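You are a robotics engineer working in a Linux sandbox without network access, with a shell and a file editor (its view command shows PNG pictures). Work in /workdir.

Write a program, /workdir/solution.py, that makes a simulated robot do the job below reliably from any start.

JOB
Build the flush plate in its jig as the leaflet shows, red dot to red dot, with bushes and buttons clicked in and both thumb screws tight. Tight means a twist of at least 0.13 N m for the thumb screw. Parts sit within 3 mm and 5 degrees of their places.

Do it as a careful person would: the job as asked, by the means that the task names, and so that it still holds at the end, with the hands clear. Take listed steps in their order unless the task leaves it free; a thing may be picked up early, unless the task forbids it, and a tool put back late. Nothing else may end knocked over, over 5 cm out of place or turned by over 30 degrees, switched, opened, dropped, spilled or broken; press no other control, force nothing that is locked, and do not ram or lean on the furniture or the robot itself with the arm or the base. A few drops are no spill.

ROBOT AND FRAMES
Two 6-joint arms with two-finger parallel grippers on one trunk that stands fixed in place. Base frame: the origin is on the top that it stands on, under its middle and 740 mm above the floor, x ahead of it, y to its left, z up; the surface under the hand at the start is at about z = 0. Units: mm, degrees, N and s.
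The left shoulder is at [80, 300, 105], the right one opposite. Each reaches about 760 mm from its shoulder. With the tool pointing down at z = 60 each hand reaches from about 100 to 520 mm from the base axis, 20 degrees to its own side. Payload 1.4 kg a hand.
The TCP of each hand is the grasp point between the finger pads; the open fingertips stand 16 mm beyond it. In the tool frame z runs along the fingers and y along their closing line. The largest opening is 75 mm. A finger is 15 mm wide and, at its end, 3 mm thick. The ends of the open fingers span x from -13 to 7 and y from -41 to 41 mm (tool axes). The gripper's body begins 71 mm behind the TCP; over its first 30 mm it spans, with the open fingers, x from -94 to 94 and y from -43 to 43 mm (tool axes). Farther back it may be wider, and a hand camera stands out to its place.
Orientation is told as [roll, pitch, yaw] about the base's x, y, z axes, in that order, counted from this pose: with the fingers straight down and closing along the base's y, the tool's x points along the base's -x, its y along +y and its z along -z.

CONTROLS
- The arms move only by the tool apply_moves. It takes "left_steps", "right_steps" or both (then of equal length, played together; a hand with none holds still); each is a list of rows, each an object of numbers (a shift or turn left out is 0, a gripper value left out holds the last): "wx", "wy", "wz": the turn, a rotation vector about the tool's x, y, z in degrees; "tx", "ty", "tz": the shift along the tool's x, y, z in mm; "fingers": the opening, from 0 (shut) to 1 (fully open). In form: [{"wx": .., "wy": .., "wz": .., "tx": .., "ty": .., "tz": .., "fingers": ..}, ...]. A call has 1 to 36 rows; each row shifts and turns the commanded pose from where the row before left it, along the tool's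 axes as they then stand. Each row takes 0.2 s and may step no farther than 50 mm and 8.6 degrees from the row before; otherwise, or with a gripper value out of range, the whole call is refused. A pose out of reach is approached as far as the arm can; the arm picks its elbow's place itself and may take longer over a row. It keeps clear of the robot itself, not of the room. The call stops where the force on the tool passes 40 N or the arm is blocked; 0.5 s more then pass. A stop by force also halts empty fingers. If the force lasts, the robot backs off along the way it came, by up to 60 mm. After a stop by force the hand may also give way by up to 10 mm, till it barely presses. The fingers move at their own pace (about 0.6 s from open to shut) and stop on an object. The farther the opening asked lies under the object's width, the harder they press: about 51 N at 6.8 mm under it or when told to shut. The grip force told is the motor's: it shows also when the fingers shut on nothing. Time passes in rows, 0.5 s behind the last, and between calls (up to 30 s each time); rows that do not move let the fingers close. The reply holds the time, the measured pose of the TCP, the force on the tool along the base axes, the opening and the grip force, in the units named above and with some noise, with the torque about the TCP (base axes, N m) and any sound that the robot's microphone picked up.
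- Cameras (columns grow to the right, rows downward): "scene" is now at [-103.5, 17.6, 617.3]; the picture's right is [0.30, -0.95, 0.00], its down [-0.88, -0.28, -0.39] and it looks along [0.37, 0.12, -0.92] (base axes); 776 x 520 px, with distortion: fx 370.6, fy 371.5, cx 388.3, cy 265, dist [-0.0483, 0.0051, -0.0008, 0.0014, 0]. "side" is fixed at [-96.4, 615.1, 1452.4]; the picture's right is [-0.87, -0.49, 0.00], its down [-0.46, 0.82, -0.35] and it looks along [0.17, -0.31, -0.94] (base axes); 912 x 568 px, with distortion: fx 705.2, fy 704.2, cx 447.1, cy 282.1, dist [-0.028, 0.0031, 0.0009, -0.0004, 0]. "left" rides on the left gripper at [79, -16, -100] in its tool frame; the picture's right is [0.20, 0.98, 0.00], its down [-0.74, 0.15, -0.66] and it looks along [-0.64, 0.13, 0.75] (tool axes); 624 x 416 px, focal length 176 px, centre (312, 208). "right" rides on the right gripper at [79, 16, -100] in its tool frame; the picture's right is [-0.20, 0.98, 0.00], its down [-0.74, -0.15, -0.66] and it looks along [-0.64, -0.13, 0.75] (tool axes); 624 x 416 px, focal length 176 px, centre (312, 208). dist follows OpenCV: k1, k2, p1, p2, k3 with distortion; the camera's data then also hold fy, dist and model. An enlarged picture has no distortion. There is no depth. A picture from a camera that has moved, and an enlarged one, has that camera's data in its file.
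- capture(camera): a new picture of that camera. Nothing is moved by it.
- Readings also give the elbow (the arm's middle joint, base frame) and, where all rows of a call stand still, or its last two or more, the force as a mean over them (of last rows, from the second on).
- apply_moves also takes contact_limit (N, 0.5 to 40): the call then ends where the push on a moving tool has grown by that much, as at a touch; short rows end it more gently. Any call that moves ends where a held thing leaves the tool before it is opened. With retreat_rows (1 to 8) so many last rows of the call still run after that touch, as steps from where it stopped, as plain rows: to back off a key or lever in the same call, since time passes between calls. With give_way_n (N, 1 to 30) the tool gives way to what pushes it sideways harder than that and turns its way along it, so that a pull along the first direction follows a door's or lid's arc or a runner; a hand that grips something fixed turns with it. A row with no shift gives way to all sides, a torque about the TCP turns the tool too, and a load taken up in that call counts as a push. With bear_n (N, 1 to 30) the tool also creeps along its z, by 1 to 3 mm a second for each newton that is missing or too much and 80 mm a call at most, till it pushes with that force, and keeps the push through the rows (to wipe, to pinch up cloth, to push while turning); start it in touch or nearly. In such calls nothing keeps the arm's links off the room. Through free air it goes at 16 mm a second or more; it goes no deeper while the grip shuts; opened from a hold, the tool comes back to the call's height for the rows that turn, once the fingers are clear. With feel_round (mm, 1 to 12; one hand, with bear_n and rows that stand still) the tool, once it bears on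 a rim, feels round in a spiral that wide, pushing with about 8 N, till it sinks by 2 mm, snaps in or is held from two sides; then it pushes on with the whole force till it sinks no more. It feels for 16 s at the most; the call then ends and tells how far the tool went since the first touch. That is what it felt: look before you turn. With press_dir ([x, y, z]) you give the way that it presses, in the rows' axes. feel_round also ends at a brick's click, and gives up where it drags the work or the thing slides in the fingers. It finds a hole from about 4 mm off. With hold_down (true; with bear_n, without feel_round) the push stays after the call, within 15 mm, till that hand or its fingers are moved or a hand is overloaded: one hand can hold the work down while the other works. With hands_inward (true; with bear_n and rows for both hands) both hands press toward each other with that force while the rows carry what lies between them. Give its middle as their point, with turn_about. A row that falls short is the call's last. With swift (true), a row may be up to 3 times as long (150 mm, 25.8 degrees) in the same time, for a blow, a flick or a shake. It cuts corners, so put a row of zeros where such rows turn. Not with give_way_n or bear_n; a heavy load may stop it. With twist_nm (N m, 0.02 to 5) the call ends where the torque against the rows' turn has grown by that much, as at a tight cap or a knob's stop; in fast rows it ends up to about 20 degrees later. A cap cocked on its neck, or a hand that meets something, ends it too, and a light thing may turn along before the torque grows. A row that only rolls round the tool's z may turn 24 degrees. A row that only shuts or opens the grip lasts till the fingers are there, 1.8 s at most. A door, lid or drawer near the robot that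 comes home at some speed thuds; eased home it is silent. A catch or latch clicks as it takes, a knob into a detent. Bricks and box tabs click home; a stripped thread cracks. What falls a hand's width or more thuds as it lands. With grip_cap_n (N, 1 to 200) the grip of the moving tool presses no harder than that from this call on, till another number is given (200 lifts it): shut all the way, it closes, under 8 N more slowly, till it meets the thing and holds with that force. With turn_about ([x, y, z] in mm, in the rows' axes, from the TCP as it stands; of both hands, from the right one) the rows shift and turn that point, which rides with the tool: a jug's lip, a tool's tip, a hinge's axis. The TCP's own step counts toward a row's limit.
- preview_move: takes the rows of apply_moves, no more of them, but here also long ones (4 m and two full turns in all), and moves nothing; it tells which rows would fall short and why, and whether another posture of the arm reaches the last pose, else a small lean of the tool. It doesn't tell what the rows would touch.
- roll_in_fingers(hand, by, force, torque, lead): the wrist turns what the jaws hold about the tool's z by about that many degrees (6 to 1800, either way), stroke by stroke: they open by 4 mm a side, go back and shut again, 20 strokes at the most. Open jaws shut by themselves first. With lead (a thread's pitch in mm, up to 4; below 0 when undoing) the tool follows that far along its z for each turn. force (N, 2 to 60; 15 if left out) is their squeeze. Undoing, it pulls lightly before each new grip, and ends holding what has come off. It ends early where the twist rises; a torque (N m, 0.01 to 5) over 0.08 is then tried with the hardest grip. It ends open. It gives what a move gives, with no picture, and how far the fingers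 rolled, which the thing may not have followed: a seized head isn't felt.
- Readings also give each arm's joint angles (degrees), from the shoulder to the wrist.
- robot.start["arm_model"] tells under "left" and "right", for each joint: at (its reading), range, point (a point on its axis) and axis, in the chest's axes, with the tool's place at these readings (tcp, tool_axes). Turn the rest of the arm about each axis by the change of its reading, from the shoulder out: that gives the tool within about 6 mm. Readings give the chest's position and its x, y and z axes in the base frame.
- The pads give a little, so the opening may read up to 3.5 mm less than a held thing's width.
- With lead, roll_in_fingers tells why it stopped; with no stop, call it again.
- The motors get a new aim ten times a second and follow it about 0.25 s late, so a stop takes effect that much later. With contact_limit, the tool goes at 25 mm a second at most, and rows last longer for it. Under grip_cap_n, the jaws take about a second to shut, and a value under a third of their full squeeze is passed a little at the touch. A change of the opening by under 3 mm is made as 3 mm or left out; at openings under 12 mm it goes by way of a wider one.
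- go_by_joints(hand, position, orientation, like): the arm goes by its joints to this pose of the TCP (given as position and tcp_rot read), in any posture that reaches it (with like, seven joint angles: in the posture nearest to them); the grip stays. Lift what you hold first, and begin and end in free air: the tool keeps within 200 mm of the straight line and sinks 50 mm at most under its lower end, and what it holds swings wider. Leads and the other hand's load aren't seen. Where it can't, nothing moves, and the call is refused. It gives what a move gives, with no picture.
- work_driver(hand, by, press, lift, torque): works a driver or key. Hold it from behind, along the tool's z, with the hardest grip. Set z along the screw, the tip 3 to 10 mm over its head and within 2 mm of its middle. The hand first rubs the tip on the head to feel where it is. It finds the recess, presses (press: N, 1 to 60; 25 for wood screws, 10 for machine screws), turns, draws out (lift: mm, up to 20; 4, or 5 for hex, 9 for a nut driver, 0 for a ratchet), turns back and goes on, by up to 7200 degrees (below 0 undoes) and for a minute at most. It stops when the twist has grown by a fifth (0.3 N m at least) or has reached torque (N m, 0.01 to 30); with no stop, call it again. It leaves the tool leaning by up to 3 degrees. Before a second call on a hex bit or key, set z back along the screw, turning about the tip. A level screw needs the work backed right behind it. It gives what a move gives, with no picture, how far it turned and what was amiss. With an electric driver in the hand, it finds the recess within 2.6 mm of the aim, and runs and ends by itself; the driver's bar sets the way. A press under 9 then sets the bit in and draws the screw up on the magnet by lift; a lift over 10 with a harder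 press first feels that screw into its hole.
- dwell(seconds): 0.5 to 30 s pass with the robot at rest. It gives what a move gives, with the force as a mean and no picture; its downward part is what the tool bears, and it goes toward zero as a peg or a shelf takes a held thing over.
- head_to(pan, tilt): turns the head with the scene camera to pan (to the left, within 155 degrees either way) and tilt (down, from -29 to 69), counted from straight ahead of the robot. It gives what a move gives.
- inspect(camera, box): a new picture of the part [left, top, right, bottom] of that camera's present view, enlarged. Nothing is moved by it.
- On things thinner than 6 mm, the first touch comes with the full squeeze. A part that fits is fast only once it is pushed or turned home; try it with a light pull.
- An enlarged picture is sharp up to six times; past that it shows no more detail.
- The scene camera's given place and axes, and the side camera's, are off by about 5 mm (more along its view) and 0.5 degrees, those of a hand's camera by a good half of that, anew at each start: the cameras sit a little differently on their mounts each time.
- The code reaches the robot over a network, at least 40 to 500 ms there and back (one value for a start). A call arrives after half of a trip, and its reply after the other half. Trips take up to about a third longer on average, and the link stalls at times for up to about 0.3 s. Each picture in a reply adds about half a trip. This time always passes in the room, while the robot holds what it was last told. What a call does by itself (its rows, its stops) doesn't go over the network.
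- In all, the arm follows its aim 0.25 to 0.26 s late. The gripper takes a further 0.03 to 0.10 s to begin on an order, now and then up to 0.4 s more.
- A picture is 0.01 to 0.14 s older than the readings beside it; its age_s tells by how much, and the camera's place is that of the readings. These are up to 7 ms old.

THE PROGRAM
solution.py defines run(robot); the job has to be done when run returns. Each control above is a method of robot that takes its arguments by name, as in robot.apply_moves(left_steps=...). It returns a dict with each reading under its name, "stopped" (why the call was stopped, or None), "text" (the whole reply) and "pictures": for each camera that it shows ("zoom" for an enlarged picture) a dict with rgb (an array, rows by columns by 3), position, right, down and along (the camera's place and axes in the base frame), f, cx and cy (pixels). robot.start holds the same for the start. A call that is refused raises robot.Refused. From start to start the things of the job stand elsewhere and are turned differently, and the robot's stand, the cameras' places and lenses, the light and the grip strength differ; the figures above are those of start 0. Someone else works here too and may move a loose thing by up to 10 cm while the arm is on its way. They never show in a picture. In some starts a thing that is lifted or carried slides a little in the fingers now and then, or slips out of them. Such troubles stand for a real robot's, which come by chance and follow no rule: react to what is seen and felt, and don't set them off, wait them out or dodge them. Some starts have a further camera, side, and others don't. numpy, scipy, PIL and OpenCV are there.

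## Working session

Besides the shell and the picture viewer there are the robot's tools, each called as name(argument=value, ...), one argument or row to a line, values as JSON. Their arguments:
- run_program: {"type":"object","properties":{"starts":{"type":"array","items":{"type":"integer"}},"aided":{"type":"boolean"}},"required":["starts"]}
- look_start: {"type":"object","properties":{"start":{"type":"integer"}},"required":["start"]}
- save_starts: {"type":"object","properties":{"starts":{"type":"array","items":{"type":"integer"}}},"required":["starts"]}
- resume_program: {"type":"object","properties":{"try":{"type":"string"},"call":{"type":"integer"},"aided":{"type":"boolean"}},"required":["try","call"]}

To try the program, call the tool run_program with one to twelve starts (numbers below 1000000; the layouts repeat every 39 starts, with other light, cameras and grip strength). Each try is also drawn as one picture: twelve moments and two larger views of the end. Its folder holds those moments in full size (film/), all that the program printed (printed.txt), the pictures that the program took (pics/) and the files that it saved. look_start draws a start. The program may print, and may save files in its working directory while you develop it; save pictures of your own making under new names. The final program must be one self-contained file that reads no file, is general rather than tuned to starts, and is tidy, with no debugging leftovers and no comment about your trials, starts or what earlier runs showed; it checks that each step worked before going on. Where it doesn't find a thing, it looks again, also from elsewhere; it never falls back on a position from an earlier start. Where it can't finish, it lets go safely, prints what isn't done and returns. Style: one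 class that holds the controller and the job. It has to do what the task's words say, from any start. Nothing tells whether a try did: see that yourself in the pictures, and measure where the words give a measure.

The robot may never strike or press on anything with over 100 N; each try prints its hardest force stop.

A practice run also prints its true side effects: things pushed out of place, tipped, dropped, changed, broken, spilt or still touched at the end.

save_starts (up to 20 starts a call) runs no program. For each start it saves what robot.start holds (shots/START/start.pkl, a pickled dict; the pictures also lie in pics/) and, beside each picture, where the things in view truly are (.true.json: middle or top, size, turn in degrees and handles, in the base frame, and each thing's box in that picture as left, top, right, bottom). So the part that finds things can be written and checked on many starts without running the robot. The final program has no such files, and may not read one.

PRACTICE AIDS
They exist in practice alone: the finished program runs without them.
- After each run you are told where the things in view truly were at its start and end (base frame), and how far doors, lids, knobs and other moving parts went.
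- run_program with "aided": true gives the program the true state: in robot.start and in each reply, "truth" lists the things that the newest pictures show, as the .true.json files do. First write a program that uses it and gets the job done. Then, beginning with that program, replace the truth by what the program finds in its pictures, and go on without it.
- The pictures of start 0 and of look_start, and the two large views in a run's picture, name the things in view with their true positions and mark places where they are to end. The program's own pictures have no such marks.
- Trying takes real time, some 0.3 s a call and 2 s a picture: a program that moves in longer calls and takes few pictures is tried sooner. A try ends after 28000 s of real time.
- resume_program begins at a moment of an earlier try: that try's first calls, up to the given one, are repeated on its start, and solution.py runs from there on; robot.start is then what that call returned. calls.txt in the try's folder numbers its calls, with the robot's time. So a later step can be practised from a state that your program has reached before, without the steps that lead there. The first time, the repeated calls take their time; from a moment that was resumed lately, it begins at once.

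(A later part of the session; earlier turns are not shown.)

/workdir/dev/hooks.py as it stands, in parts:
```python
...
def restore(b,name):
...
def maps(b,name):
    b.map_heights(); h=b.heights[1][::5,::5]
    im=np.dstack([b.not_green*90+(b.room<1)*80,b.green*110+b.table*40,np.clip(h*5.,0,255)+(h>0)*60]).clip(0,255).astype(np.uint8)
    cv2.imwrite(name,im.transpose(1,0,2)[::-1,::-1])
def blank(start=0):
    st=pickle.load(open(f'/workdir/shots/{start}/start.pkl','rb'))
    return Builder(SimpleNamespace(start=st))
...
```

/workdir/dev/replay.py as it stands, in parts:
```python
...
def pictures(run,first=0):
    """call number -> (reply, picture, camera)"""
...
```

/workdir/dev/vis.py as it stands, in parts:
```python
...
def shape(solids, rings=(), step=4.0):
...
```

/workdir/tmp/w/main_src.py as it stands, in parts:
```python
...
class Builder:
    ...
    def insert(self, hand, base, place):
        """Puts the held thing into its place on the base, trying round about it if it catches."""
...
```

```bash
cd /workdir && grep -E "STEP|DONE|PLAN|SETBACK|SHOVE|bush" runs/044_start246/log.txt | sed -n '1,400p' | grep -v -E "see . bush held|DUMP" | awk '{ if ($0 ~ /recognise/) {n++; if (n>60) next}; print }' | cut -c1-175 | head -90
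```

```text
[   0    0.0] STEP survey 
[  26   33.1] recognise 26 [470. 216.] bush -> bush [464.  214.3   8. ] tilt 0.1 yaw 4.2 bush:0.93(0.94,1) bush:0.78(0.93,0) bush:0.77(0.91,0)
[  26   33.1] see s bush  OK sup 0.90 seen 1.00 chi 0.0 d [ 1.4  0.5 -1.5  0.   0.   0.5] [464.  214.4   8. ] tilt 0.1 yaw 4.7
[  27   33.1] recognise 27 [460.  -6.] bush -> bush [454.4  -6.6   8. ] tilt 0.2 yaw 1.4 bush:0.91(0.92,1) bush:0.80(0.88,-1) bush:0.78(0.91,0)
[  27   33.1] see s bush  OK sup 0.91 seen 1.00 chi 0.0 d [ 1.3 -0.  -1.5  0.1 -0.   0.1] [454.5  -6.6   8. ] tilt 0.2 yaw 1.5
[  28   33.1] recognise 28 [ 396. -222.] bush -> screw [ 392.3 -218.6   11.1] tilt 90.5 yaw -141.3 screw:0.70(0.73,0) screw:0.68(0.69,0) screw:0.67(0.67,0)
[  29   33.1] recognise 29 [ 152. -112.] bush -> screw [ 146.  -106.4   11.1] tilt 90.1 yaw -55.7 screw:0.61(0.59,0) screw:0.61(0.58,0) screw:0.57(0.53,0)
[  52   77.3] DONE survey lost []
[  52   77.3] STEP fit frame
[  52   77.3] PLAN frame [142.5 507.3   0. ] tilt 0.0 yaw -8.5 left cost 2.2 rise 6 w 7 q [ 64.   5. 123.  52.   0.  17.] tilt 0 
[  79  104.0] DONE fit frame True [-0.4 -0.2 -0.2] tilt 0.1 yaw -0.2
[  79  104.0] STEP fit bush
[  79  104.0] PLAN bush [463.7 215.6   8. ] tilt 0.2 yaw 4.9 left cost 0.6 rise 6 w 18 q [-6. 38. 77. 66.  0. 86.] tilt 0 
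[  82  108.2] see l bush  OK sup 0.94 seen 1.00 chi 0.8 d [-0.1 -0.6  0.9  0.1 -0.3  2. ] [463.7 215.2   8. ] tilt 0.3 yaw 6.9
[  86  111.5] see l bush  OK sup 0.87 seen 1.00 chi 1.3 d [-0.2 -1.9  0.4 -0.1 -0.1  0.9] [463.7 215.    8. ] tilt 0.4 yaw 7.9
[  94  122.0] TRUTH bush l est-true [ 0.2  0.1 -1.2] deep 0.9 side 0.7 tilt 0  0.9 
[  96  124.2] TRUTH bush l est-true [ 1.1 -0.2 -0.7] deep 1.0 side 0.9 tilt 1  0.7 
[  98  126.8] SINK bush True from [-0.6 -0.1  8.7] to [-0.1 -0.   1. ] early 2.5
[ 112  134.9] see l bush  OK sup 0.88 seen 0.96 chi 0.3 d [-0.1 -0.1  0.5  0.3  0.5  1.4] [294.8 242.5  21.9] tilt 0.6 yaw -88.7
[ 112  134.9] DONE fit bush True [ 0.1 -0.   0.1] tilt 0.6 yaw 1.4
[ 112  134.9] STEP fit bush
[ 112  134.9] PLAN bush [454.4  -5.9   8. ] tilt 0.2 yaw 1.6 right cost 1.6 rise 6 w 18 q [36. 41. 73. 45.  4. 10.] tilt 23 
[ 124  156.9] see r bush  OK sup 0.75 seen 1.00 chi 0.3 d [ 0.4 -0.  -0.7  0.1 -0.1 -0.4] [454.5  -5.7   8. ] tilt 0.3 yaw 1.2
[ 128  160.5] see r bush  NO sup 0.06 seen 1.00 chi 0.3 d [-0.4  0.2 -1.3 -0.1  0.2 -0.1] [454.5  -5.7   8. ] tilt 0.3 yaw 1.2
[ 134  169.1] recognise 134 [354.  20.] bush -> None  screw:0.35(0.22,0) bush:0.34(0.22,0) spring:0.32(0.23,0)
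[ 135  169.1] recognise 135 [ 518. -176.] bush -> None  spring:0.51(0.24,0) spring:0.40(0.23,0) bush:0.30(0.29,0)
[ 136  169.1] recognise 136 [ 546. -178.] bush -> None  spring:0.51(0.24,0) spring:0.40(0.24,0) screw:0.31(0.29,0)
[ 137  169.1] recognise 137 [ 330. -260.] bush -> None  spring:0.35(0.22,0) spring:0.32(0.23,0) spring:0.29(0.22,0)
[ 138  169.1] recognise 138 [ 330. -108.] bush -> None  spring:0.47(0.40,1) spring:0.44(0.35,0) spring:0.42(0.39,0)
[ 139  169.1] recognise 139 [ 330. -218.] bush -> None  
[ 140  169.1] recognise 140 [ 324. -274.] bush -> None  spring:0.36(0.22,0) spring:0.34(0.22,0) spring:0.32(0.22,0)
[ 141  169.1] recognise 141 [324. -16.] bush -> None  bush:0.47(0.21,0) spring:0.39(0.23,1) spring:0.37(0.26,0)
[ 144  179.3] recognise 144 [ 522. -168.] bush -> None  spring:0.42(0.24,0) spring:0.40(0.24,0) bush:0.30(0.30,0)
[ 145  179.3] recognise 145 [374. 346.] bush -> None  spring:0.35(0.22,0) spring:0.28(0.22,0) screw:0.14(0.20,1)
[ 146  179.3] recognise 146 [278.  18.] bush -> None  screw:0.31(0.43,1) screw:0.31(0.41,1) screw:0.29(0.40,1)
[ 147  179.3] recognise 147 [384. 312.] bush -> None  spring:0.43(0.24,0) spring:0.39(0.24,0) spring:0.33(0.23,0)
[ 148  179.3] recognise 148 [384. 132.] bush -> None  
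[ 151  187.8] recognise 151 [ 522. -164.] bush -> None  spring:0.42(0.24,0) bush:0.32(0.28,1) bush:0.32(0.29,-1)
[ 152  187.8] recognise 152 [328. -16.] bush -> None  spring:0.57(0.22,0) spring:0.56(0.42,1) screw:0.45(0.52,1)
[ 153  187.8] recognise 153 [ 430. -514.] bush -> None  
[ 154  187.8] recognise 154 [384.  28.] bush -> None  bush:0.34(0.21,0) spring:0.32(0.24,0) bush:0.28(0.21,0)
[ 155  187.8] recognise 155 [ 446. -514.] bush -> None  spring:0.24(0.26,1) screw:0.22(0.27,0) screw:0.22(0.26,0)
[ 156  187.8] recognise 156 [ 414. -514.] bush -> None  
[ 157  187.8] recognise 157 [330. -62.] bush -> None  spring:0.57(0.42,1) spring:0.42(0.40,0) spring:0.41(0.39,0)
[ 162  201.6] recognise 162 [ 318. -522.] bush -> None  spring:0.50(0.51,0) spring:0.49(0.46,0) spring:0.45(0.51,0)
[ 163  201.6] recognise 163 [ 522. -152.] bush -> None  spring:0.44(0.24,0) spring:0.36(0.23,0) bush:0.33(0.31,0)
[ 164  201.6] recognise 164 [384. 228.] bush -> None  
[ 165  201.6] recognise 165 [ 518. -176.] bush -> None  spring:0.44(0.24,0) spring:0.35(0.24,0) bush:0.29(0.29,0)
[ 166  201.6] recognise 166 [384. 260.] bush -> None  screw:0.29(0.28,1) screw:0.27(0.28,1) screw:0.26(0.26,1)
[ 167  201.6] recognise 167 [258. -14.] bush -> None  
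[ 168  201.6] recognise 168 [324. -16.] bush -> None  spring:0.48(0.23,0) spring:0.47(0.21,1) spring:0.40(0.23,0)
[ 169  201.6] recognise 169 [114.   4.] bush -> None  spring:0.49(0.28,0) spring:0.48(0.27,0) spring:0.45(0.28,0)
[ 172  211.5] recognise 172 [ 522. -154.] bush -> None  spring:0.49(0.24,0) spring:0.41(0.24,0) spring:0.40(0.22,0)
[ 173  211.5] recognise 173 [ 548. -172.] bush -> None  spring:0.42(0.25,0) spring:0.39(0.24,0) bush:0.31(0.28,-1)
[ 174  211.5] recognise 174 [382.  22.] bush -> None  bush:0.29(0.21,0) bush:0.25(0.21,0) spring:0.24(0.21,1)
[ 175  211.5] recognise 175 [ 520. -180.] bush -> None  spring:0.49(0.24,0) spring:0.41(0.24,0) screw:0.29(0.29,0)
[ 176  211.5] recognise 176 [116.   2.] bush -> None  spring:0.52(0.29,0) spring:0.48(0.34,0) spring:0.46(0.34,0)
[ 177  211.5] recognise 177 [384. 250.] bush -> None  screw:0.00(0.23,1) screw:0.00(0.22,1) screw:0.00(0.22,1)
[ 180  220.4] recognise 180 [ 492. -516.] bush -> None  spring:0.39(0.39,0) spring:0.36(0.35,0) spring:0.32(0.39,0)
[ 181  220.4] recognise 181 [ 520. -166.] bush -> None  spring:0.52(0.24,0) spring:0.49(0.24,0) bush:0.33(0.30,0)
[ 182  220.4] recognise 182 [326. -14.] bush -> None  spring:0.56(0.22,0) spring:0.55(0.22,0) bush:0.55(0.21,0)
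[ 183  220.4] recognise 183 [ 328. -270.] bush -> None  spring:0.39(0.23,0) spring:0.39(0.22,0) spring:0.32(0.23,0)
[ 184  220.4] recognise 184 [ 298. -274.] bush -> None  spring:0.38(0.23,0) spring:0.31(0.23,0) screw:0.26(0.20,0)
[ 185  220.4] recognise 185 [ 522. -184.] bush -> None  spring:0.48(0.24,0) spring:0.37(0.24,0) bush:0.31(0.28,0)
[ 186  220.4] recognise 186 [ 552. -160.] bush -> None  spring:0.52(0.24,0) spring:0.42(0.24,0) bush:0.33(0.29,0)
[ 187  220.4] recognise 187 [ 330. -246.] bush -> None  spring:0.39(0.23,0) spring:0.39(0.23,0) spring:0.32(0.23,0)
[ 197  246.8] recognise 197 [ 550. -158.] bush -> None  spring:0.52(0.25,0) spring:0.51(0.23,0) spring:0.50(0.25,0)
[ 198  246.8] recognise 198 [382. 230.] bush -> None  
[ 199  246.8] recognise 199 [ 518. -186.] bush -> None  spring:0.51(0.25,0) spring:0.50(0.24,0) spring:0.44(0.22,0)
[ 200  246.8] recognise 200 [ 518. -166.] bush -> None  spring:0.54(0.24,0) spring:0.49(0.24,0) bush:0.32(0.31,0)
[ 201  246.8] recognise 201 [258.   0.] bush -> None  screw:0.25(0.21,0) screw:0.25(0.20,0)
[ 202  246.8] recognise 202 [380. 264.] bush -> None  screw:0.00(0.28,1) screw:0.00(0.27,1) screw:0.00(0.27,1)
[ 203  246.8] recognise 203 [380.  42.] bush -> None  spring:0.35(0.21,0) spring:0.32(0.21,0) screw:0.31(0.22,0)
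[ 204  246.8] recognise 204 [380. 200.] bush -> None  
[ 209  263.6] recognise 209 [ 550. -160.] bush -> None  spring:0.44(0.25,0) spring:0.43(0.25,0) spring:0.41(0.24,0)
[ 210  263.6] recognise 210 [ 520. -164.] bush -> None  spring:0.46(0.25,0) spring:0.40(0.24,0) bush:0.29(0.30,0)
[ 211  263.6] recognise 211 [380. 308.] bush -> None  spring:0.38(0.23,0) spring:0.38(0.22,0) spring:0.34(0.22,0)
[ 212  263.6] recognise 212 [380.  34.] bush -> None  spring:0.34(0.23,0) bush:0.33(0.22,1) bush:0.31(0.22,-1)
[ 213  263.6] recognise 213 [380. 268.] bush -> None  screw:0.11(0.29,1) screw:0.10(0.29,1) screw:0.00(0.31,1)
[ 219  281.1] recognise 219 [ 324. -300.] bush -> None  
[ 405  491.7] SETBACK put in a bush : no bush is found
[ 410  504.4] see l bush  OK sup 0.78 seen 1.00 chi 0.3 d [ 1.3 -2.3 -2.1 -0.1  0.   8.1] [514.9 -68.7   8. ] tilt 0.3 yaw 13.4
[ 414  510.1] STEP fit bush
[ 414  510.1] PLAN bush [514.9 -68.7   8. ] tilt 0.3 yaw 13.4 right cost 5.0 rise 6 w 18 q [ 29.  43.  66.  51. -11. -29.] tilt 23 
[ 418  515.9] see r bush  OK sup 0.76 seen 1.00 chi 0.5 d [ 0.8 -0.3  0.7  0.2 -0.4 -0.4] [514.8 -69.1   8. ] tilt 0.4 yaw 13.2
[ 422  519.2] see r bush  OK sup 0.64 seen 1.00 chi 1.3 d [ 0.7 -0.8  1.3  0.3 -0.  -0.3] [515.1 -69.5   8. ] tilt 0.4 yaw 13.0
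[ 432  530.3] TRUTH bush r est-true [-0.9 -0.9 -0.4] deep -0.7 side 1.1 tilt 2  0.3 
[ 434  532.7] TRUTH bush r est-true [-0.2 -1.2 -0.2] deep -0.8 side 0.8 tilt 2  0.5 
[ 440  542.7] SINK bush False from [-0.5  0.5  9.4] to [2.1 3.6 6.5] early 0.0
[ 442  543.6] TRUTH bush r est-true [-0.6 -0.1  0.3] deep -0.3 side 0.6 tilt 2  0.2 
```

```bash
cd /workdir && grep -E "^\[ (39[0-9]|40[0-9]|41[0-2])" runs/044_start246/log.txt | grep -v -E "see . (jig|rack|frame)" | cut -c1-170 | tail -12; cat > tmp/w/v246.py <<'E'
import sys; sys.path.insert(0,'/workdir/dev')
from replay import *
run='044_start246'; P=pictures(run)
print([(n,p[2]) for n,p in P.items() if 128<n<260 and 'zoom' not in p[1]])
b=blank(246%39); restore(b,f'/workdir/runs/{run}/c112.pkl'); maps(b,'/workdir/v/m.png')
E
cd tmp/w && python3 v246.py; ls /workdir/runs/044_start246/pics | sed -n '60,100p' | tr '\n' ' '
```

```text
[ 402  491.7] recognise 402 [330. -58.] bush -> None  spring:0.54(0.41,1) spring:0.46(0.40,0) screw:0.45(0.53,1)
[ 403  491.7] recognise 403 [ 250. -274.] bush -> None  spring:0.32(0.21,0) spring:0.32(0.21,0) spring:0.31(0.21,0)
[ 404  491.7] recognise 404 [114.   2.] bush -> None  spring:0.48(0.26,0) spring:0.42(0.27,0) spring:0.37(0.25,0)
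[ 405  491.7] recognise 405 [384.  26.] bush -> None  bush:0.41(0.21,0) bush:0.35(0.21,0) spring:0.35(0.24,0)
[ 405  491.7] SETBACK put in a bush : no bush is found
[ 406  491.7]   apply l 1   -> [363.  329.  207.1] F [ 0.6  0.7 -0.3] w 74.6 0.0  
[ 407  502.0]   apply l 4   -> [363.1 328.6 226. ] F [-2.   0.1 -2.6] w 74.6 0.0  
[ 408  503.6]   apply l 1  f=75 -> [363.1 328.6 226.1] F [-2.  -0.4 -2.6] w 74.6 0.1  
[ 410  504.4] recognise 410 [522. -78.] bush -> bush [514.9 -68.5   8. ] tilt 0.3 yaw 5.3 bush:0.84(0.88,1) bush:0.73(0.87,0) bush:0.73(0.86,0)
[ 410  504.4] see l bush  OK sup 0.78 seen 1.00 chi 0.3 d [ 1.3 -2.3 -2.1 -0.1  0.   8.1] [514.9 -68.7   8. ] tilt 0.3 yaw 13.4
[ 411  504.4]   apply r 1   -> [ 389.5 -325.5  213.8] F [-1.1  0.5 -0.5] w 75.0 0.1  
[ 412  507.9]   apply r 4   -> [ 391.1 -325.6  233.2] F [-5.1 -0.1 -6.3] w 75.0 0.1  
[(133, 'scene'), (143, 'scene'), (150, 'scene'), (161, 'scene'), (171, 'scene'), (179, 'scene'), (190, 'right'), (193, 'left'), (196, 'right'), (206, 'right'), (208, 'right'), (216, 'left'), (218, 'left'), (230, 'scene'), (240, 'scene'), (250, 'scene')]
050_zoom.png 051_left.json 051_left.png 054_left.json 054_left.png 057_left.json 057_left.png 060_left.json 060_left.png 061_zoom.json 061_zoom.png 063_left.json 063_left.png 064_zoom.json 064_zoom.png 069_zoom.json 069_zoom.png 073_zoom.json 073_zoom.png 076_left.json 076_left.png 077_zoom.json 077_zoom.png 079_zoom.json 079_zoom.png 091_left.json 091_left.png 092_zoom.json 092_zoom.png 094_left.json 094_left.png 095_zoom.json 095_zoom.png 1004_zoom.json 1004_zoom.png 1005_zoom.json 1005_zoom.png 1008_left.json 1008_left.png 100_zoom.json 100_zoom.png 
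```

```bash
cd /workdir/tmp/w && cat > v246.py <<'E'
import sys; sys.path.insert(0,'/workdir/dev')
from replay import *
run='044_start246'; P=pictures(run)
b=blank(246%39); restore(b,f'/workdir/runs/{run}/c112.pkl')
a=cv2.imread(P[133][1]); a=cv2.resize(a[20:330,200:620],None,fx=2.4,fy=2.4,interpolation=cv2.INTER_CUBIC)
m=cv2.imread('/workdir/v/m.png'); m=cv2.resize(m[40:260,130:390],None,fx=a.shape[0]/220,fy=a.shape[0]/220,interpolation=cv2.INTER_NEAREST)
cv2.imwrite('/workdir/v/out.png',np.hstack([a,m[:a.shape[0]]]))
E
python3 v246.py
```

```text
(no output)
```

View /workdir/v/out.png

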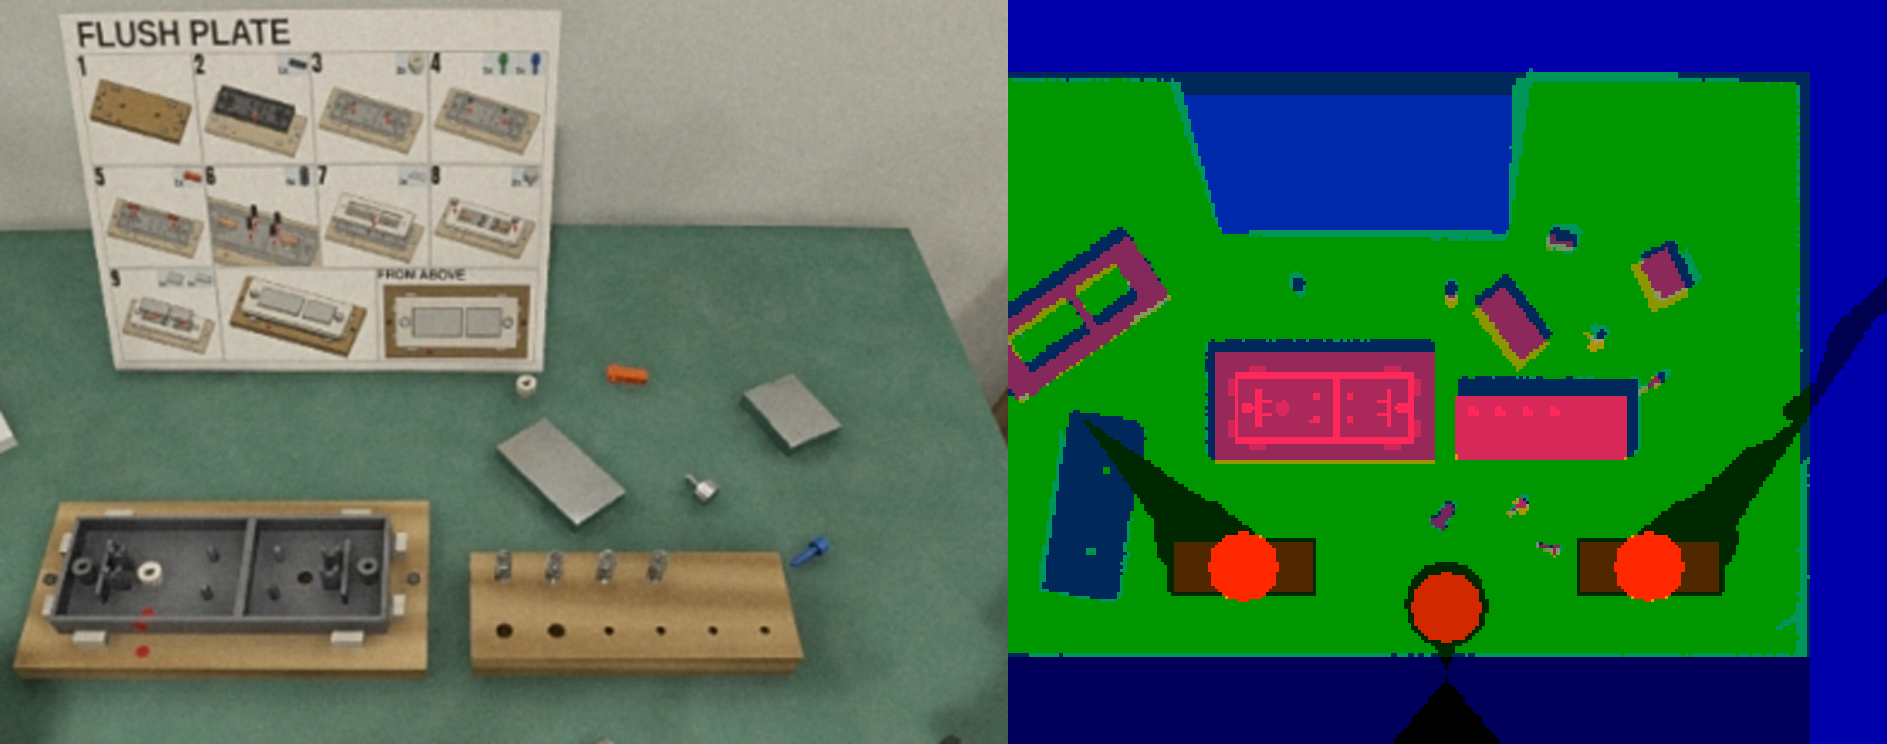

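```bash
cd /workdir && grep -E "^\[ (1[5-9][0-9]|2[0-9][0-9])" runs/044_start243/log.txt | grep -v -E "see . (jig|rack|frame)|recognise.*None|DUMP|TRUTH" | cut -c1-190 | sed -n '1,125p'
```

```text
[ 150  194.6]   apply l 1   -> [188.4 235.   41.2] F [-1.2 -0.2 10.6] w 16.6 56.4  
[ 152  195.6]   apply l 1   -> [187.9 234.5  40.7] F [-0.1  0.3 16.2] w 16.6 57.3  
[ 154  196.5]   apply l 1   -> [187.8 235.1  38.6] F [ 0.  -0.4 20.1] w 16.6 56.8  {'heard': 'snap'}
[ 156  197.4]   apply l 1   -> [188.7 234.9  39.8] F [ 0.   1.4 13.7] w 16.6 56.8  
[ 157  198.3]   apply l 1   -> [189.3 235.2  40.5] F [-1.1  2.4  2. ] w 16.6 57.2  
[ 158  199.1]   apply l 1   -> [189.3 235.6  40.5] F [-1.1 -0.7  1.9] w 16.6 57.0  
[ 159  199.9]   apply l 1  f=27 -> [188.9 235.2  39.7] F [0.6 1.1 1. ] w 26.6 0.1  
[ 160  200.9]   apply l 5   -> [201.1 230.1  85.4] F [-1.1  0.4 -1.8] w 26.6 0.1  
[ 162  202.6] see l bush  OK sup 0.86 seen 0.97 chi 0.1 d [ 0.2 -0.1 -0.1  0.6 -0.4  0.4] [195.2 241.6  21.8] tilt 0.8 yaw -89.4
[ 162  202.6] DONE fit bush True [ 0.1 -0.1  0. ] tilt 0.7 yaw 0.4
[ 162  202.6] STEP fit bush
[ 162  202.6] PLAN bush [ 54.3 176.9   8. ] tilt 0.8 yaw -4.4 left cost 3.7 rise 6 w 18 q [-82. -15. 141.  60.  -4.  32.] tilt 7 
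[ 163  202.6]   apply l 15  f=75 -> [ 43.1 129.6  85.4] F [ 1.4 -1.  -0.3] w 75.0 0.1  
[ 165  207.0] see l bush  OK sup 0.91 seen 1.00 chi 0.6 d [-0.2 -0.7  0.9 -0.3  0.  -0.4] [ 54.2 176.7   8. ] tilt 0.6 yaw -4.9
[ 166  207.0]   apply l 1  f=42 -> [ 42.3 129.7  85.5] F [ 1.1 -1.3  0. ] w 42.0 0.0  
[ 167  208.6]   PREVIEW left hand would fall short: row 4, 5 (row 4: the arm would meet the robot's body; short by 12.0 mm and 0.0 degrees; no c
[ 167  208.6] PLAN bush [ 54.2 176.7   8. ] tilt 0.6 yaw -4.9 left cost 5.5 rise 6 w 18 q [-86. -23. 145.  59.  -0.  36.] tilt 1 
[ 168  208.6]   apply l 1  f=75 -> [ 39.4 127.9  86.4] F [ 2.2 -1.1  0.5] w 75.0 0.0  
[ 170  210.2] see l bush  OK sup 0.94 seen 1.00 chi 0.4 d [ 0.2 -0.6  0.1 -0.1 -0.  -0.1] [ 54.3 176.6   8. ] tilt 0.6 yaw -5.0
[ 171  210.2]   apply l 1  f=42 -> [ 39.1 128.1  86. ] F [ 1.8 -1.   0.3] w 42.0 0.1  
[ 172  211.8]   PREVIEW left hand would fall short: row 4, 5 (row 4: the arm would meet the robot's body; short by 12.0 mm and 0.0 degrees; no c
[ 172  211.8] SHOVE bush [ 54.3 176.6   8. ] tilt 0.6 yaw -5.0 left cost 2.3 q [ -83.  -20.  144.   69.  -17. -100.] tilt 21 [ 81.  176.8  19.5] -> [-33.  176.9  19.5]
[ 173  211.8]   apply l 21  f=75 -> [ 72.1 133.8  78.2] F [-1.3 -1.  -0.4] w 75.0 0.1  
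[ 175  226.5] see l bush  OK sup 0.80 seen 1.00 chi 0.8 d [-0.5 -0.2 -0.4  0.   0.2  0.1] [ 54.2 176.6   8. ] tilt 0.5 yaw -4.9
[ 176  226.5]   apply l 1 {'grip_cap_n': 15} f=8 -> [ 71.1 135.3  77. ] F [ 0.1 -0.3  0.7] w 7.9 0.0  
[ 178  231.8]   apply l 5   -> [ 68.  161.3  54.5] F [-0.2 -3.2  1.1] w 7.9 0.0  
[ 179  233.4]   apply l 1   -> [ 67.3 168.6  53.3] F [-1.3 -2.   0.8] w 7.9 0.1  
[ 180  234.3]   apply l 7 {'contact_limit': 12}  -> [ 67.8 168.2  23. ] F [-1.  -0.1  1.3] w 7.9 0.1  
[ 181  236.8]   apply l 29 {'contact_limit': 30}  -> [ 57.4 167.2  23.7] F [ 0.8 -2.4  0.4] w 7.9 0.1  {'left hand out of reach, approached as far as the arm can': "row 5 (row 5: the arm wou
[ 182  238.4]   apply l 6   -> [102.1 169.5  23.9] F [-11.9  -1.5  -2.9] w 8.2 2.0  {'left hand out of reach, approached as far as the arm can': 'row 3 (row 3: joint 6 at its end (1 is at th
[ 183  239.6]   apply l 16   -> [ 92.8 164.1  21.1] F [ 2.8 -1.1  1.3] w 7.9 0.0  
[ 183  243.4] SETBACK put in a bush : the left arm falls short
[ 184  243.4]   apply l 1   -> [ 92.9 164.3  21.2] F [ 1.3 -2.   0.7] w 7.9 0.0  
[ 185  244.2]   apply l 5   -> [ 99.3 154.2  54. ] F [ 1.5  4.1 -2.1] w 7.9 0.1  
[ 186  245.9]   apply l 1  f=75 -> [ 99.2 154.3  54. ] F [0.1 1.6 0.1] w 75.0 0.1  
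[ 187  247.1] STEP fit bush
[ 187  247.1] PLAN bush [ 54.2 176.6   8. ] tilt 0.5 yaw -4.9 left cost 7.7 rise 6 w 18 q [-78.  -7. 138.  62.  -7.  28.] tilt 15 
[ 188  247.1]   apply l 23  f=75 -> [ 44.4 131.4  82.2] F [-0.1  0.8 -0.6] w 75.0 0.2  
[ 190  252.9] see l bush  NO sup 0.35 seen 1.00 chi 9.3 d [-3.   0.2  7.2  0.2  0.2  0.1] [ 54.2 176.6   8. ] tilt 0.5 yaw -4.9
[ 191  252.9] recognise 191 [ 52. 178.] bush -> bush [ 50.8 177.    8. ] tilt 0.5 yaw 4.4 bush:0.90(0.86,1) bush:0.76(0.85,-1) bush:0.61(0.78,0)
[ 191  252.9] see l bush  OK sup 0.94 seen 1.00 chi 0.1 d [-0.1  0.   0.7 -0.  -0.   0.5] [ 50.8 177.    8. ] tilt 0.5 yaw 4.9
[ 191  252.9] PLAN bush [ 50.8 177.    8. ] tilt 0.5 yaw 4.9 left cost 7.1 rise 6 w 18 q [-84. -14. 141.  60.  -4.  29.] tilt 7 
[ 192  252.9]   apply l 4  f=75 -> [ 38.7 129.5  84.4] F [ 1.7  2.  -0.6] w 75.0 0.0  
[ 194  255.9] see l bush  OK sup 0.94 seen 1.00 chi 0.1 d [-0.2 -0.1  0.2 -0.1 -0.   0. ] [ 50.9 176.9   8. ] tilt 0.5 yaw 5.0
[ 195  255.9]   apply l 1  f=42 -> [ 38.6 129.6  84.4] F [ 0.3  0.6 -0.7] w 42.0 0.1  
[ 196  259.1]   PREVIEW left hand would fall short: row 4, 5 (row 4: the arm would meet the robot's body; short by 5.0 mm and 0.0 degrees; no cl
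[ 196  259.1] PLAN bush [ 50.9 176.9   8. ] tilt 0.5 yaw 5.0 left cost 9.1 rise 6 w 18 q [-84. -14. 141.  60.  -4.  29.] tilt 7 
[ 197  259.1]   apply l 1  f=75 -> [ 36.3 129.8  84.6] F [ 1.5 -2.3  2.4] w 75.0 0.1  
[ 199  260.2] see l bush  OK sup 0.93 seen 1.00 chi 0.5 d [-0.5 -0.1  0.3 -0.1  0.  -0.1] [ 51.  176.9   8. ] tilt 0.6 yaw 4.9
[ 200  260.2]   apply l 1  f=42 -> [ 35.1 130.5  85.2] F [ 0.6 -0.6  0.6] w 42.0 0.1  
[ 201  263.4]   PREVIEW left hand would fall short: row 5 (row 5: the arm would meet the robot's body; short by 7.0 mm and 0.0 degrees; no clear
[ 201  263.4] SHOVE bush [ 51.  176.9   8. ] tilt 0.6 yaw 4.9 left cost 2.9 q [-84. -20. 144.  68. -17. -99.] tilt 21 [ 77.7 177.1  19.5] -> [-36.3 177.2  19.5]
[ 202  263.4]   apply l 19  f=75 -> [ 68.2 133.9  77.7] F [ 0.9 -1.   1.2] w 75.0 0.0  
[ 204  279.7] see l bush  OK sup 0.80 seen 1.00 chi 0.4 d [-0.7  0.3 -0.5  0.1  0.1 -0.3] [ 50.9 176.9   8. ] tilt 0.5 yaw 4.6
[ 205  279.7]   apply l 1 {'grip_cap_n': 15} f=8 -> [ 68.2 134.4  77.4] F [ 0.2 -0.6 -0.3] w 8.0 0.1  
[ 207  285.1]   apply l 5   -> [ 64.6 162.2  53.4] F [ 0.8 -2.2  1.3] w 8.0 0.2  
[ 208  286.8]   apply l 1   -> [ 62.7 168.6  52.8] F [ 1.5 -1.3 -1. ] w 8.0 0.2  
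[ 209  287.6]   apply l 7 {'contact_limit': 12}  -> [ 62.4 168.5  26. ] F [ 4.  -3.9  0.8] w 7.9 0.1  
[ 210  290.1]   apply l 28 {'contact_limit': 30}  -> [ 47.8 167.4  27.9] F [ 2.4 -0.5  0.5] w 8.0 0.1  {'left hand out of reach, approached as far as the arm can': "row 6 (row 6: the arm wou
[ 211  291.9]   apply l 6   -> [104.5 168.7  29.8] F [-11.2  -0.8  -3.8] w 8.2 0.7  {'left hand out of reach, approached as far as the arm can': 'row 3 (row 3: joint 6 at its end (1 is at th
[ 212  293.1]   apply l 17   -> [ 78.8 165.3  25.3] F [ 1.2 -1.5 -0.6] w 8.0 0.1  
[ 212  297.1] SETBACK put in a bush : the left arm falls short
[ 213  297.1]   apply l 1   -> [ 78.8 165.3  25.3] F [ 1.1 -1.   0.5] w 8.0 0.0  
[ 214  297.9]   apply l 4   -> [ 78.1 167.   45.3] F [-0.3  0.  -2.5] w 8.0 0.1  
[ 215  299.3]   apply l 1  f=75 -> [ 76.8 140.6  49.4] F [-0.4 -4.5  0.7] w 74.5 0.0  
[ 216  300.6] STEP fit bush
[ 216  300.6] PLAN bush [ 50.9 176.9   8. ] tilt 0.5 yaw 4.6 left cost 11.6 rise 6 w 18 q [-69. -14. 143.  62. -10.  43.] tilt 15 
[ 217  300.6]   apply l 23  f=75 -> [ 42.8 153.1  79.6] F [ 1.2 -1.8 -0.4] w 74.8 0.0  
[ 218  306.4]   apply l 1  f=75 -> [ 40.7 134.9  81. ] F [ 0.7  3.2 -1.5] w 74.8 0.0  
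[ 220  307.2] see l bush  NO sup 0.14 seen 1.00 chi 1.2 d [-0.3  0.1 -1.4  0.   0.1 -0. ] [ 50.9 176.9   8. ] tilt 0.5 yaw 4.6
[ 221  307.2] recognise 221 [ 46. 180.] bush -> bush [ 43.8 178.4   8. ] tilt 0.3 yaw 1.9 bush:0.94(0.92,1) bush:0.79(0.92,-1) bush:0.62(0.84,0)
[ 221  307.2] see l bush  OK sup 0.96 seen 1.00 chi 0.0 d [-0.1 -0.1  0.5  0.  -0.   0.5] [ 43.8 178.4   8. ] tilt 0.3 yaw 2.4
[ 221  307.2] PLAN bush [ 43.8 178.4   8. ] tilt 0.3 yaw 2.4 left cost 11.2 rise 6 w 18 q [-84.  -6. 138.  62.  -7.  26.] tilt 15 
[ 222  307.2]   apply l 7  f=75 -> [ 28.2 130.7  82.6] F [ 0.3  2.1 -1. ] w 74.8 0.1  
[ 224  310.7] see l bush  OK sup 0.94 seen 1.00 chi 0.2 d [-0.3 -0.2  1.3 -0.  -0.   0.2] [ 43.8 178.2   8. ] tilt 0.3 yaw 2.5
[ 225  310.7]   apply l 1  f=42 -> [ 28.  131.2  82.8] F [ 0.6  1.1 -2.5] w 41.8 0.0  
[ 227  313.8]   apply l 6   -> [ 31.  159.3  40.3] F [-1.3 -0.2  0.5] w 41.8 0.1  
[ 228  315.7] see l bush  OK sup 0.94 seen 1.00 chi 0.2 d [0.  0.5 0.3 0.  0.  0.2] [ 43.8 178.2   8. ] tilt 0.3 yaw 2.8
[ 229  315.7]   apply l 1   -> [ 30.9 159.6  40. ] F [-0.4 -3.1  0.9] w 41.8 0.0  
[ 230  316.7]   apply l 1   -> [ 31.  159.6  40. ] F [ 0.7 -3.1  2.6] w 41.8 0.1  {'left hand out of reach, approached as far as the arm can': "row 1 (row 1: the arm would meet the robot's b
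[ 231  317.5]   apply l 1   -> [ 31.  159.6  40. ] F [-0.5 -3.1  2.9] w 41.8 0.1  {'left hand out of reach, approached as far as the arm can': "row 1 (row 1: the arm would meet the robot's b
[ 232  318.3]   apply l 1   -> [ 31.  159.6  40. ] F [-0.3 -4.   1.2] w 41.8 0.1  {'left hand out of reach, approached as far as the arm can': "row 1 (row 1: the arm would meet the robot's b
[ 233  319.1]   apply l 4 {'contact_limit': 12}  -> [ 30.5 159.6  37.5] F [ 0.4 -0.2  2.1] w 41.8 0.2  {'left hand out of reach, approached as far as the arm can': "row 2 (row 2: the arm wou
[ 234  320.1]   apply l 1   -> [ 30.9 159.6  37.6] F [-1.  -1.2  2. ] w 41.8 0.1  
[ 235  320.9]   apply l 1   -> [ 30.9 159.7  37.5] F [-0.5 -1.9  0.9] w 41.8 0.2  {'left hand out of reach, approached as far as the arm can': "row 1 (row 1: the arm would meet the robot's b
[ 236  321.7]   apply l 1   -> [ 30.9 159.7  37.5] F [ 0.  -1.4  1.9] w 41.8 0.1  {'left hand out of reach, approached as far as the arm can': "row 1 (row 1: the arm would meet the robot's b
[ 237  322.5]   apply l 1   -> [ 30.9 159.7  37.5] F [ 0.6 -1.7  1.4] w 41.8 0.1  {'left hand out of reach, approached as far as the arm can': "row 1 (row 1: the arm would meet the robot's b
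[ 237  323.3] SETBACK put in a bush : something holds the left hand back
[ 238  323.3]   apply l 1   -> [ 31.3 159.7  37.4] F [-3.2  0.5 -0.9] w 41.8 0.2  
[ 239  324.2]   apply l 4   -> [ 32.5 157.9  55.3] F [-1.5 -0.4 -1.7] w 41.8 0.0  
[ 240  325.6]   apply l 1  f=75 -> [ 24.6 150.1  58.3] F [-2.5 -1.5 -1.5] w 74.4 0.1  
[ 241  326.6] STEP fit bush
[ 241  326.6] PLAN bush [ 43.7 178.1   8. ] tilt 0.2 yaw 2.7 left cost 13.0 rise 6 w 18 q [-72. -14. 144.  61. -11.  44.] tilt 15 
[ 242  326.6]   apply l 6  f=75 -> [ 37.4 144.2  84.2] F [-1.6  0.5 -0.9] w 74.8 0.0  
[ 244  329.0] see l bush  OK sup 0.95 seen 1.00 chi 0.1 d [ 0.1  0.2  0.3  0.1 -0.  -0. ] [ 43.7 178.2   8. ] tilt 0.3 yaw 2.7
[ 245  329.0]   apply l 1  f=27 -> [ 38.5 143.7  85.3] F [ 0.2 -0.2 -0.2] w 26.8 0.0  
[ 246  333.2]   PREVIEW left hand would fall short: row 4, 5 (row 4: the arm would meet the robot's body; short by 11.0 mm and 0.0 degrees; no c
[ 246  333.2] SHOVE bush [ 43.7 178.2   8. ] tilt 0.3 yaw 2.7 left cost 3.6 q [-94. -22. 145.  66. -13. -89.] tilt 16 [ 71.8 177.9  19.3] -> [-42.2 178.   19.3]
[ 247  333.2]   apply l 22  f=75 -> [ 59.7 137.7  77.5] F [ 0.9  2.4 -0.3] w 74.6 0.0  
[ 249  351.1] see l bush  OK sup 0.78 seen 1.00 chi 0.7 d [ 0.1  0.2 -0.3  0.1 -0.2 -0.1] [ 43.8 178.2   8. ] tilt 0.4 yaw 2.6
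[ 250  351.1]   apply l 1 {'grip_cap_n': 15} f=8 -> [ 58.8 138.8  77.3] F [ 0.7 -0.8  0.3] w 9.8 0.2  
[ 251  356.6]   PREVIEW left hand would fall short: row 4, 5 (row 4: the arm would meet the robot's body; short by 7.0 mm and 0.0 degrees; no cl
[ 251  356.6] SHOVED [ 43.8 178.2   8. ] tilt 0.4 yaw 2.6
[ 251  356.6] PLAN bush [ 43.8 178.2   8. ] tilt 0.4 yaw 2.6 left cost 15.2 rise 6 w 18 q [-84.  -6. 138.  62.  -7.  26.] tilt 15 
[ 252  356.6]   apply l 19  f=75 -> [ 28.2 131.3  80.5] F [-1.1  0.4  2.1] w 75.0 0.1  
[ 254  361.4] see l bush  OK sup 0.91 seen 1.00 chi 0.4 d [-0.3 -0.1  1.4 -0.1 -0.  -0.1] [ 43.8 178.2   8. ] tilt 0.4 yaw 2.5
[ 255  361.4]   apply l 1  f=42 -> [ 29.1 130.2  80.5] F [-0.1  0.1  0.3] w 42.0 0.1  
[ 257  364.5]   apply l 6   -> [ 32.8 159.7  38.7] F [-2.3 -0.5  3.5] w 42.0 0.0  
[ 258  366.4] see l bush  OK sup 0.94 seen 1.00 chi 0.2 d [ 0.1  0.5  0.3  0.   0.  -0. ] [ 43.8 178.2   8. ] tilt 0.4 yaw 2.6
[ 259  366.4]   apply l 1   -> [ 31.7 159.8  38.9] F [ 0.4 -2.2 -0.1] w 42.0 0.0  
[ 260  367.4]   apply l 1   -> [ 31.9 159.8  38.8] F [ 0.7 -1.7  0.4] w 42.0 0.1  {'left hand out of reach, approached as far as the arm can': "row 1 (row 1: the arm would meet the robot's b
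[ 261  368.2]   apply l 1   -> [ 31.9 159.8  38.8] F [ 0.2 -1.6  1.5] w 41.9 0.1  {'left hand out of reach, approached as far as the arm can': "row 1 (row 1: the arm would meet the robot's b
[ 262  369.0]   apply l 1   -> [ 31.8 159.8  38.8] F [ 1.1 -2.1  0.4] w 41.9 0.0  {'left hand out of reach, approached as far as the arm can': "row 1 (row 1: the arm would meet the robot's b
[ 263  369.8]   apply l 4 {'contact_limit': 12}  -> [ 31.8 159.8  38.8] F [ 0.8 -2.4  1.4] w 41.9 0.0  {'left hand out of reach, approached as far as the arm can': "row 1 (row 1: the arm wou
[ 264  370.6]   apply l 1   -> [ 31.8 159.8  38.8] F [ 1.1 -1.8  0.5] w 41.9 0.0  
[ 265  371.4]   apply l 1   -> [ 31.8 159.8  38.8] F [ 1.  -1.7  0.7] w 41.9 0.1  {'left hand out of reach, approached as far as the arm can': "row 1 (row 1: the arm would meet the robot's b
[ 266  372.2]   apply l 1   -> [ 31.8 159.8  38.8] F [ 0.5 -2.3  0.5] w 41.9 0.1  {'left hand out of reach, approached as far as the arm can': "row 1 (row 1: the arm would meet the robot's b
[ 267  373.0]   apply l 1   -> [ 31.8 159.8  38.8] F [ 0.  -1.5  0.6] w 41.9 0.1  {'left hand out of reach, approached as far as the arm can': "row 1 (row 1: the arm would meet the robot's b
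[ 267  373.8] SETBACK put in a bush : something holds the left hand back
[ 268  373.8]   apply l 1   -> [ 31.8 159.8  38.8] F [ 0.7 -2.4  1. ] w 41.9 0.1  
[ 269  374.6]   apply l 4   -> [ 32.8 157.9  57.3] F [ 0.1 -0.6 -2.4] w 41.9 0.1  
[ 270  376.0]   apply l 1  f=75 -> [ 29.8 151.9  59.3] F [-0.6 -3.  -0.7] w 74.8 0.1  
[ 271  377.0] STEP fit bush
[ 271  377.0] PLAN bush [ 43.8 178.1   8. ] tilt 0.4 yaw 2.6 left cost 16.6 rise 6 w 18 q [-72. -14. 143.  62. -11.  44.] tilt 15 
[ 272  377.0]   apply l 6  f=75 -> [ 35.5 143.6  83.8] F [-0.4  0.9 -1.7] w 74.9 0.0  
```

```bash
cd /workdir && cat src/b_robot.py
```

```text
# The robot

HANDS = ("left", "right")
OTHER = {"left": "right", "right": "left"}
SIDE = {"left": 1, "right": -1}
BASE = {hand: np.array([60.0, 300.0 * side, 105.0]) for hand, side in SIDE.items()}
ROOT = {hand: shift(*place) for hand, place in BASE.items()}
DOWN = about(Y, 180)
TOOL = DOWN @ shift(44, 0, 166.2)
# Each joint: its place in the link before it, its axis, and its angle at zero.
JOINTS = (((0, 0, 0), Z, 0), ((20, 0, 0), Y, 0), ((0, 0, 264), Y, -90),
          ((245, 0, 60), Y, -90), ((0, 0, -74), X, 0), ((0, 0, 0), Z, 0))
LIMITS = np.array([(-146, 146), (-88, 118), (28, 175), (-84, 84), (-86, 86), (-118, 118)], float)
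# The posture in which the tool's position is read best.
HOME = np.array([0, 18, 90, 72, 0, 0], float)
# How far each joint trails its command through friction, and its stiffness in N mm a degree.
DRAG = np.array([0.13, 0.3, 0.25, 0.27, 0.32, 0.3])
STIFFNESS = np.repeat([1400.0, 175.0], 3)
MAST = np.array([(0, 0, 0), (-155, 0, 600)], float)
FULL_OPENING = 75.0
FINGER_TIP = 14.3
# A finger's sections: z, the x of its slanted back, and the y of its two faces.
FINGER = ((FINGER_TIP, -5.1, 0.1, 2.9), (-2.1, -19, 0.1, 5.45), (-13.8, -29.7, 0.9, 7.6),
          (-36.1, -49.5, 2.2, 16.7), (-68, -82, 3.5, 26))
PALM = box(-94, 12, -48, 48, -130, -68)
# Balls (x, y, z, radius) that enclose the open hand, its camera and the wrist.
HAND_BALLS = np.array([(5, 44, -5, 15), (5, -44, -5, 15), (-9, 46, -57, 29), (-9, -46, -57, 29),
                       (-66, 29, -76, 42), (-66, -29, -76, 42), (-10, 0, -95, 46),
                       (82, -17, -116, 26), (-48, 0, -168, 50)], float)
# The radii of balls along the arm, from the wrist to the shoulder.
ARM_RADII = (45, 42, 42, 50, 55, 45, 40, 40)


def nearer_hand(point):
    return "left" if point[Y] > 0 else "right"


def reach_to(points):
    """How far the points lie from the nearer arm's axis."""
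    return np.min([norm(points[..., :2] - BASE[hand][:2], axis=-1) for hand in HANDS], 0)


def raised(hand, poses, height):
    """Tool poses raised by so much; close to the arm's own base they also draw away from it."""
    away = poses[..., :2, 3] - BASE[hand][:2]
    reach = norm(away, axis=-1)
    share = np.clip(1.2 * (height - 25), 0, np.maximum(160 - reach, 0)) / reach
    return shift(share * away[..., X], share * away[..., Y], height) @ poses


def frames_of(root, joints):
    """The poses of the six links and of the tool of the arm at the root, for one posture or many."""
    T, frames = root, []
    for n, (place, axis, zero) in enumerate(JOINTS):
        T = T @ shift(*place) @ about(axis, joints[..., n] + zero)
        frames.append(T)
    return frames + [T @ TOOL]


def joints_for(root, tool):
    """The elbow-up posture for a tool pose (or poses); NaN where it is too far."""
    wrist = inv(root) @ tool @ inv(TOOL)
    x, y, z = np.moveaxis(wrist[..., :3, 3], -1, 0)
    swing = np.degrees(np.arctan2(y, x))
    R = about(Z, -swing) @ wrist
    pitch = np.arctan2(R[..., 0, 2], R[..., 2, 2])
    out, up = np.hypot(x, y) - 20 + 74 * np.sin(pitch), z + 74 * np.cos(pitch)
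    span = np.hypot(out, up)
    cosine = (264 ** 2 + span ** 2 - 245 ** 2 - 60 ** 2) / (2 * 264 * span)
    lean = np.arctan2(out, up) - np.arccos(np.where(np.abs(cosine) < 1, cosine, np.nan))
    forearm = np.arctan2(264 * np.cos(lean) - up, out - 264 * np.sin(lean)) + np.arctan2(60, 245)
    rest = (lean, forearm - lean + np.pi / 2, pitch - forearm + np.pi / 2,
            -np.arcsin(np.clip(R[..., 1, 2], -1, 1)), np.arctan2(R[..., 1, 0], R[..., 1, 1]))
    return np.stack([swing, *np.degrees(rest)], -1)


def swings_of(frames, T):
    """The twist in the frame T for one degree of each joint, by columns."""
    return np.array([adjoint(inv(T) @ frame)[:, 3 + axis] for frame, (_, axis, _) in zip(frames, JOINTS)]).T


def rows_of(twists):
    """The rows for these steps of a tool, split where they are too long."""
    rows = []
    for twist in twists:
        parts = int(max(norm(twist[:3]) / 49.5, norm(twist[3:]) / 8.55)) + 1
        rows += [dict(zip(("tx", "ty", "tz", "wx", "wy", "wz"), (twist / parts).tolist())) for _ in range(parts)]
    return rows


def pressing(hand, joints, force):
    """The posture to aim for, so that the soft joints push the tool straight down with that force."""
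    frames = frames_of(ROOT[hand], joints)
    levers = [np.cross(frame[..., :3, axis], (frames[6] - frame)[..., :3, 3])[..., Z]
              for frame, (_, axis, _) in zip(frames, JOINTS)]
    return joints - force * np.stack(levers, -1) / STIFFNESS


def finger_lines(side, opening):
    """A finger's corners, by section from the tip back, by back or front edge, by face."""
    return np.array([[[(x, side * (opening / 2 + y), z) for y in (inner, outer)] for x in (back, 6.3)]
                     for z, back, inner, outer in FINGER])


def fingers_of(opening):
    """The solids of both fingers, those at the tips first."""
    return [finger_lines(side, opening)[n:n + 2].reshape(-1, 3) for n in range(4) for side in (1, -1)]


def camera_housing(hand):
    return box(50, 108, -16 * SIDE[hand] - 22, -16 * SIDE[hand] + 22, -135, -85)


@cache
def finger_points(opening):
    """Points that cover the outlines and outer faces of both fingers, closest together at the tips."""
    points = []
    for side, face in product((1, -1), (0, 0.5, 1)):
        lines = finger_lines(side, opening)
        outline = lines[:, :, 0] * (1 - face) + lines[:, :, 1] * face
        points.append(np.linspace(*outline[0], 5))
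        for n in range(2 if face == 0.5 else 0, 4):
            for back, front in np.linspace(outline[n], outline[n + 1], (7, 5, 7, 8)[n])[1:]:
                points.append(np.linspace(back, front, (5, 7, 5, 2)[n] if face == 1 else 2))
    return np.vstack(points)


def pushers_for(opening, rolls, lift, height):
    """Tool poses in which the fingers, so far off the floor, push along x on a thing that begins at the origin."""
    turns = np.array([about(Y, slant) @ about(X, lean) @ DOWN @ about(Z, roll)
                      for slant, lean, roll in product(range(-60, 61, 6), range(-60, 61, 10), rolls)])
    turns = turns[turns[:, Z, Z] < -0.45]
    points = carry(turns, finger_points(opening))
    lowest = points[..., Z].min(1)
    section = np.where(points[..., Z:] < lowest[:, None, None] + max(height - lift, 4), points, np.nan)
    low, high = np.nanmin(section, 1), np.nanmax(section, 1)
    return shift(-high[:, X], -(low + high)[:, Y] / 2, lift - lowest) @ turns


def body_points(hand):
    """Points that cover the edges of the palm and of the camera's housing."""
    return model_of([PALM, camera_housing(hand)], step=14).edges[:, :3]


def balls_of(hand, frames, opening=FULL_OPENING, load=()):
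    """The centres and radii of balls that enclose the hand with its load, the forearm and the upper arm."""
    shoulder, elbow, wrist = (frame[..., None, :3, 3] for frame in frames[1:4])
    share = np.linspace(0, 1, 5)[:, None]
    balls = np.vstack([HAND_BALLS * (1, SIDE[hand], 1, 1), *[(*point, 12) for point in load]])
    balls[:4, Y] -= np.sign(balls[:4, Y]) * (FULL_OPENING - opening) / 2
    centres = carry(frames[6], balls[:, :3]), wrist + share * (elbow - wrist), elbow + share[1:4] * (shoulder - elbow)
    return np.concatenate(centres, -2), np.r_[balls[:, 3], ARM_RADII]


def arm_solids(hand, joints):
    """Solids that generously cover an arm without its fingers."""
    frames = frames_of(ROOT[hand], joints)
    shoulder, elbow, wrist, hub = (frame[:3, 3] for frame in frames[1:5])
    foot = BASE[hand] * (1, 1, 0)
    return [box(-38, 38, -103, 103, 0, 4) + foot, lathe([(46, 0), (50, 125)], *foot[:2], 12),
            capsule(shoulder, elbow, 48), capsule(elbow, elbow + 0.25 * (wrist - elbow), 66),
            capsule(elbow, wrist, 52), capsule(wrist, hub, 50),
            carry(frames[6], box(-100, 15, -60, 60, -170, -64)), carry(frames[6], camera_housing(hand))]


def own_clearance(frames, centres, radii):
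    """How far the hand keeps from its own upper arm and both arms' bases, and the whole arm from the mast."""
    n = -len(ARM_RADII)
    beyond = np.array([np.abs(centres[..., :n, :] - (46.5, y, 0)) - (19, 65, 55) for y in (-300, 300)])
    base = norm(np.maximum(beyond, 0), axis=-1).min(0) - 29.5
    upper_arm = from_segment(centres[..., :n, :], *(f[..., None, :3, 3] for f in frames[1:3])) - 36
    foot = from_segment(centres, np.array([0, 0, -20.0]), np.array([0, 0, 41.0])) - 51
    mast = np.minimum(from_segment(centres, *MAST) - 30, foot)
    return np.minimum((np.minimum(base, upper_arm) - radii[:n]).min(-1), (mast - radii).min(-1))
```

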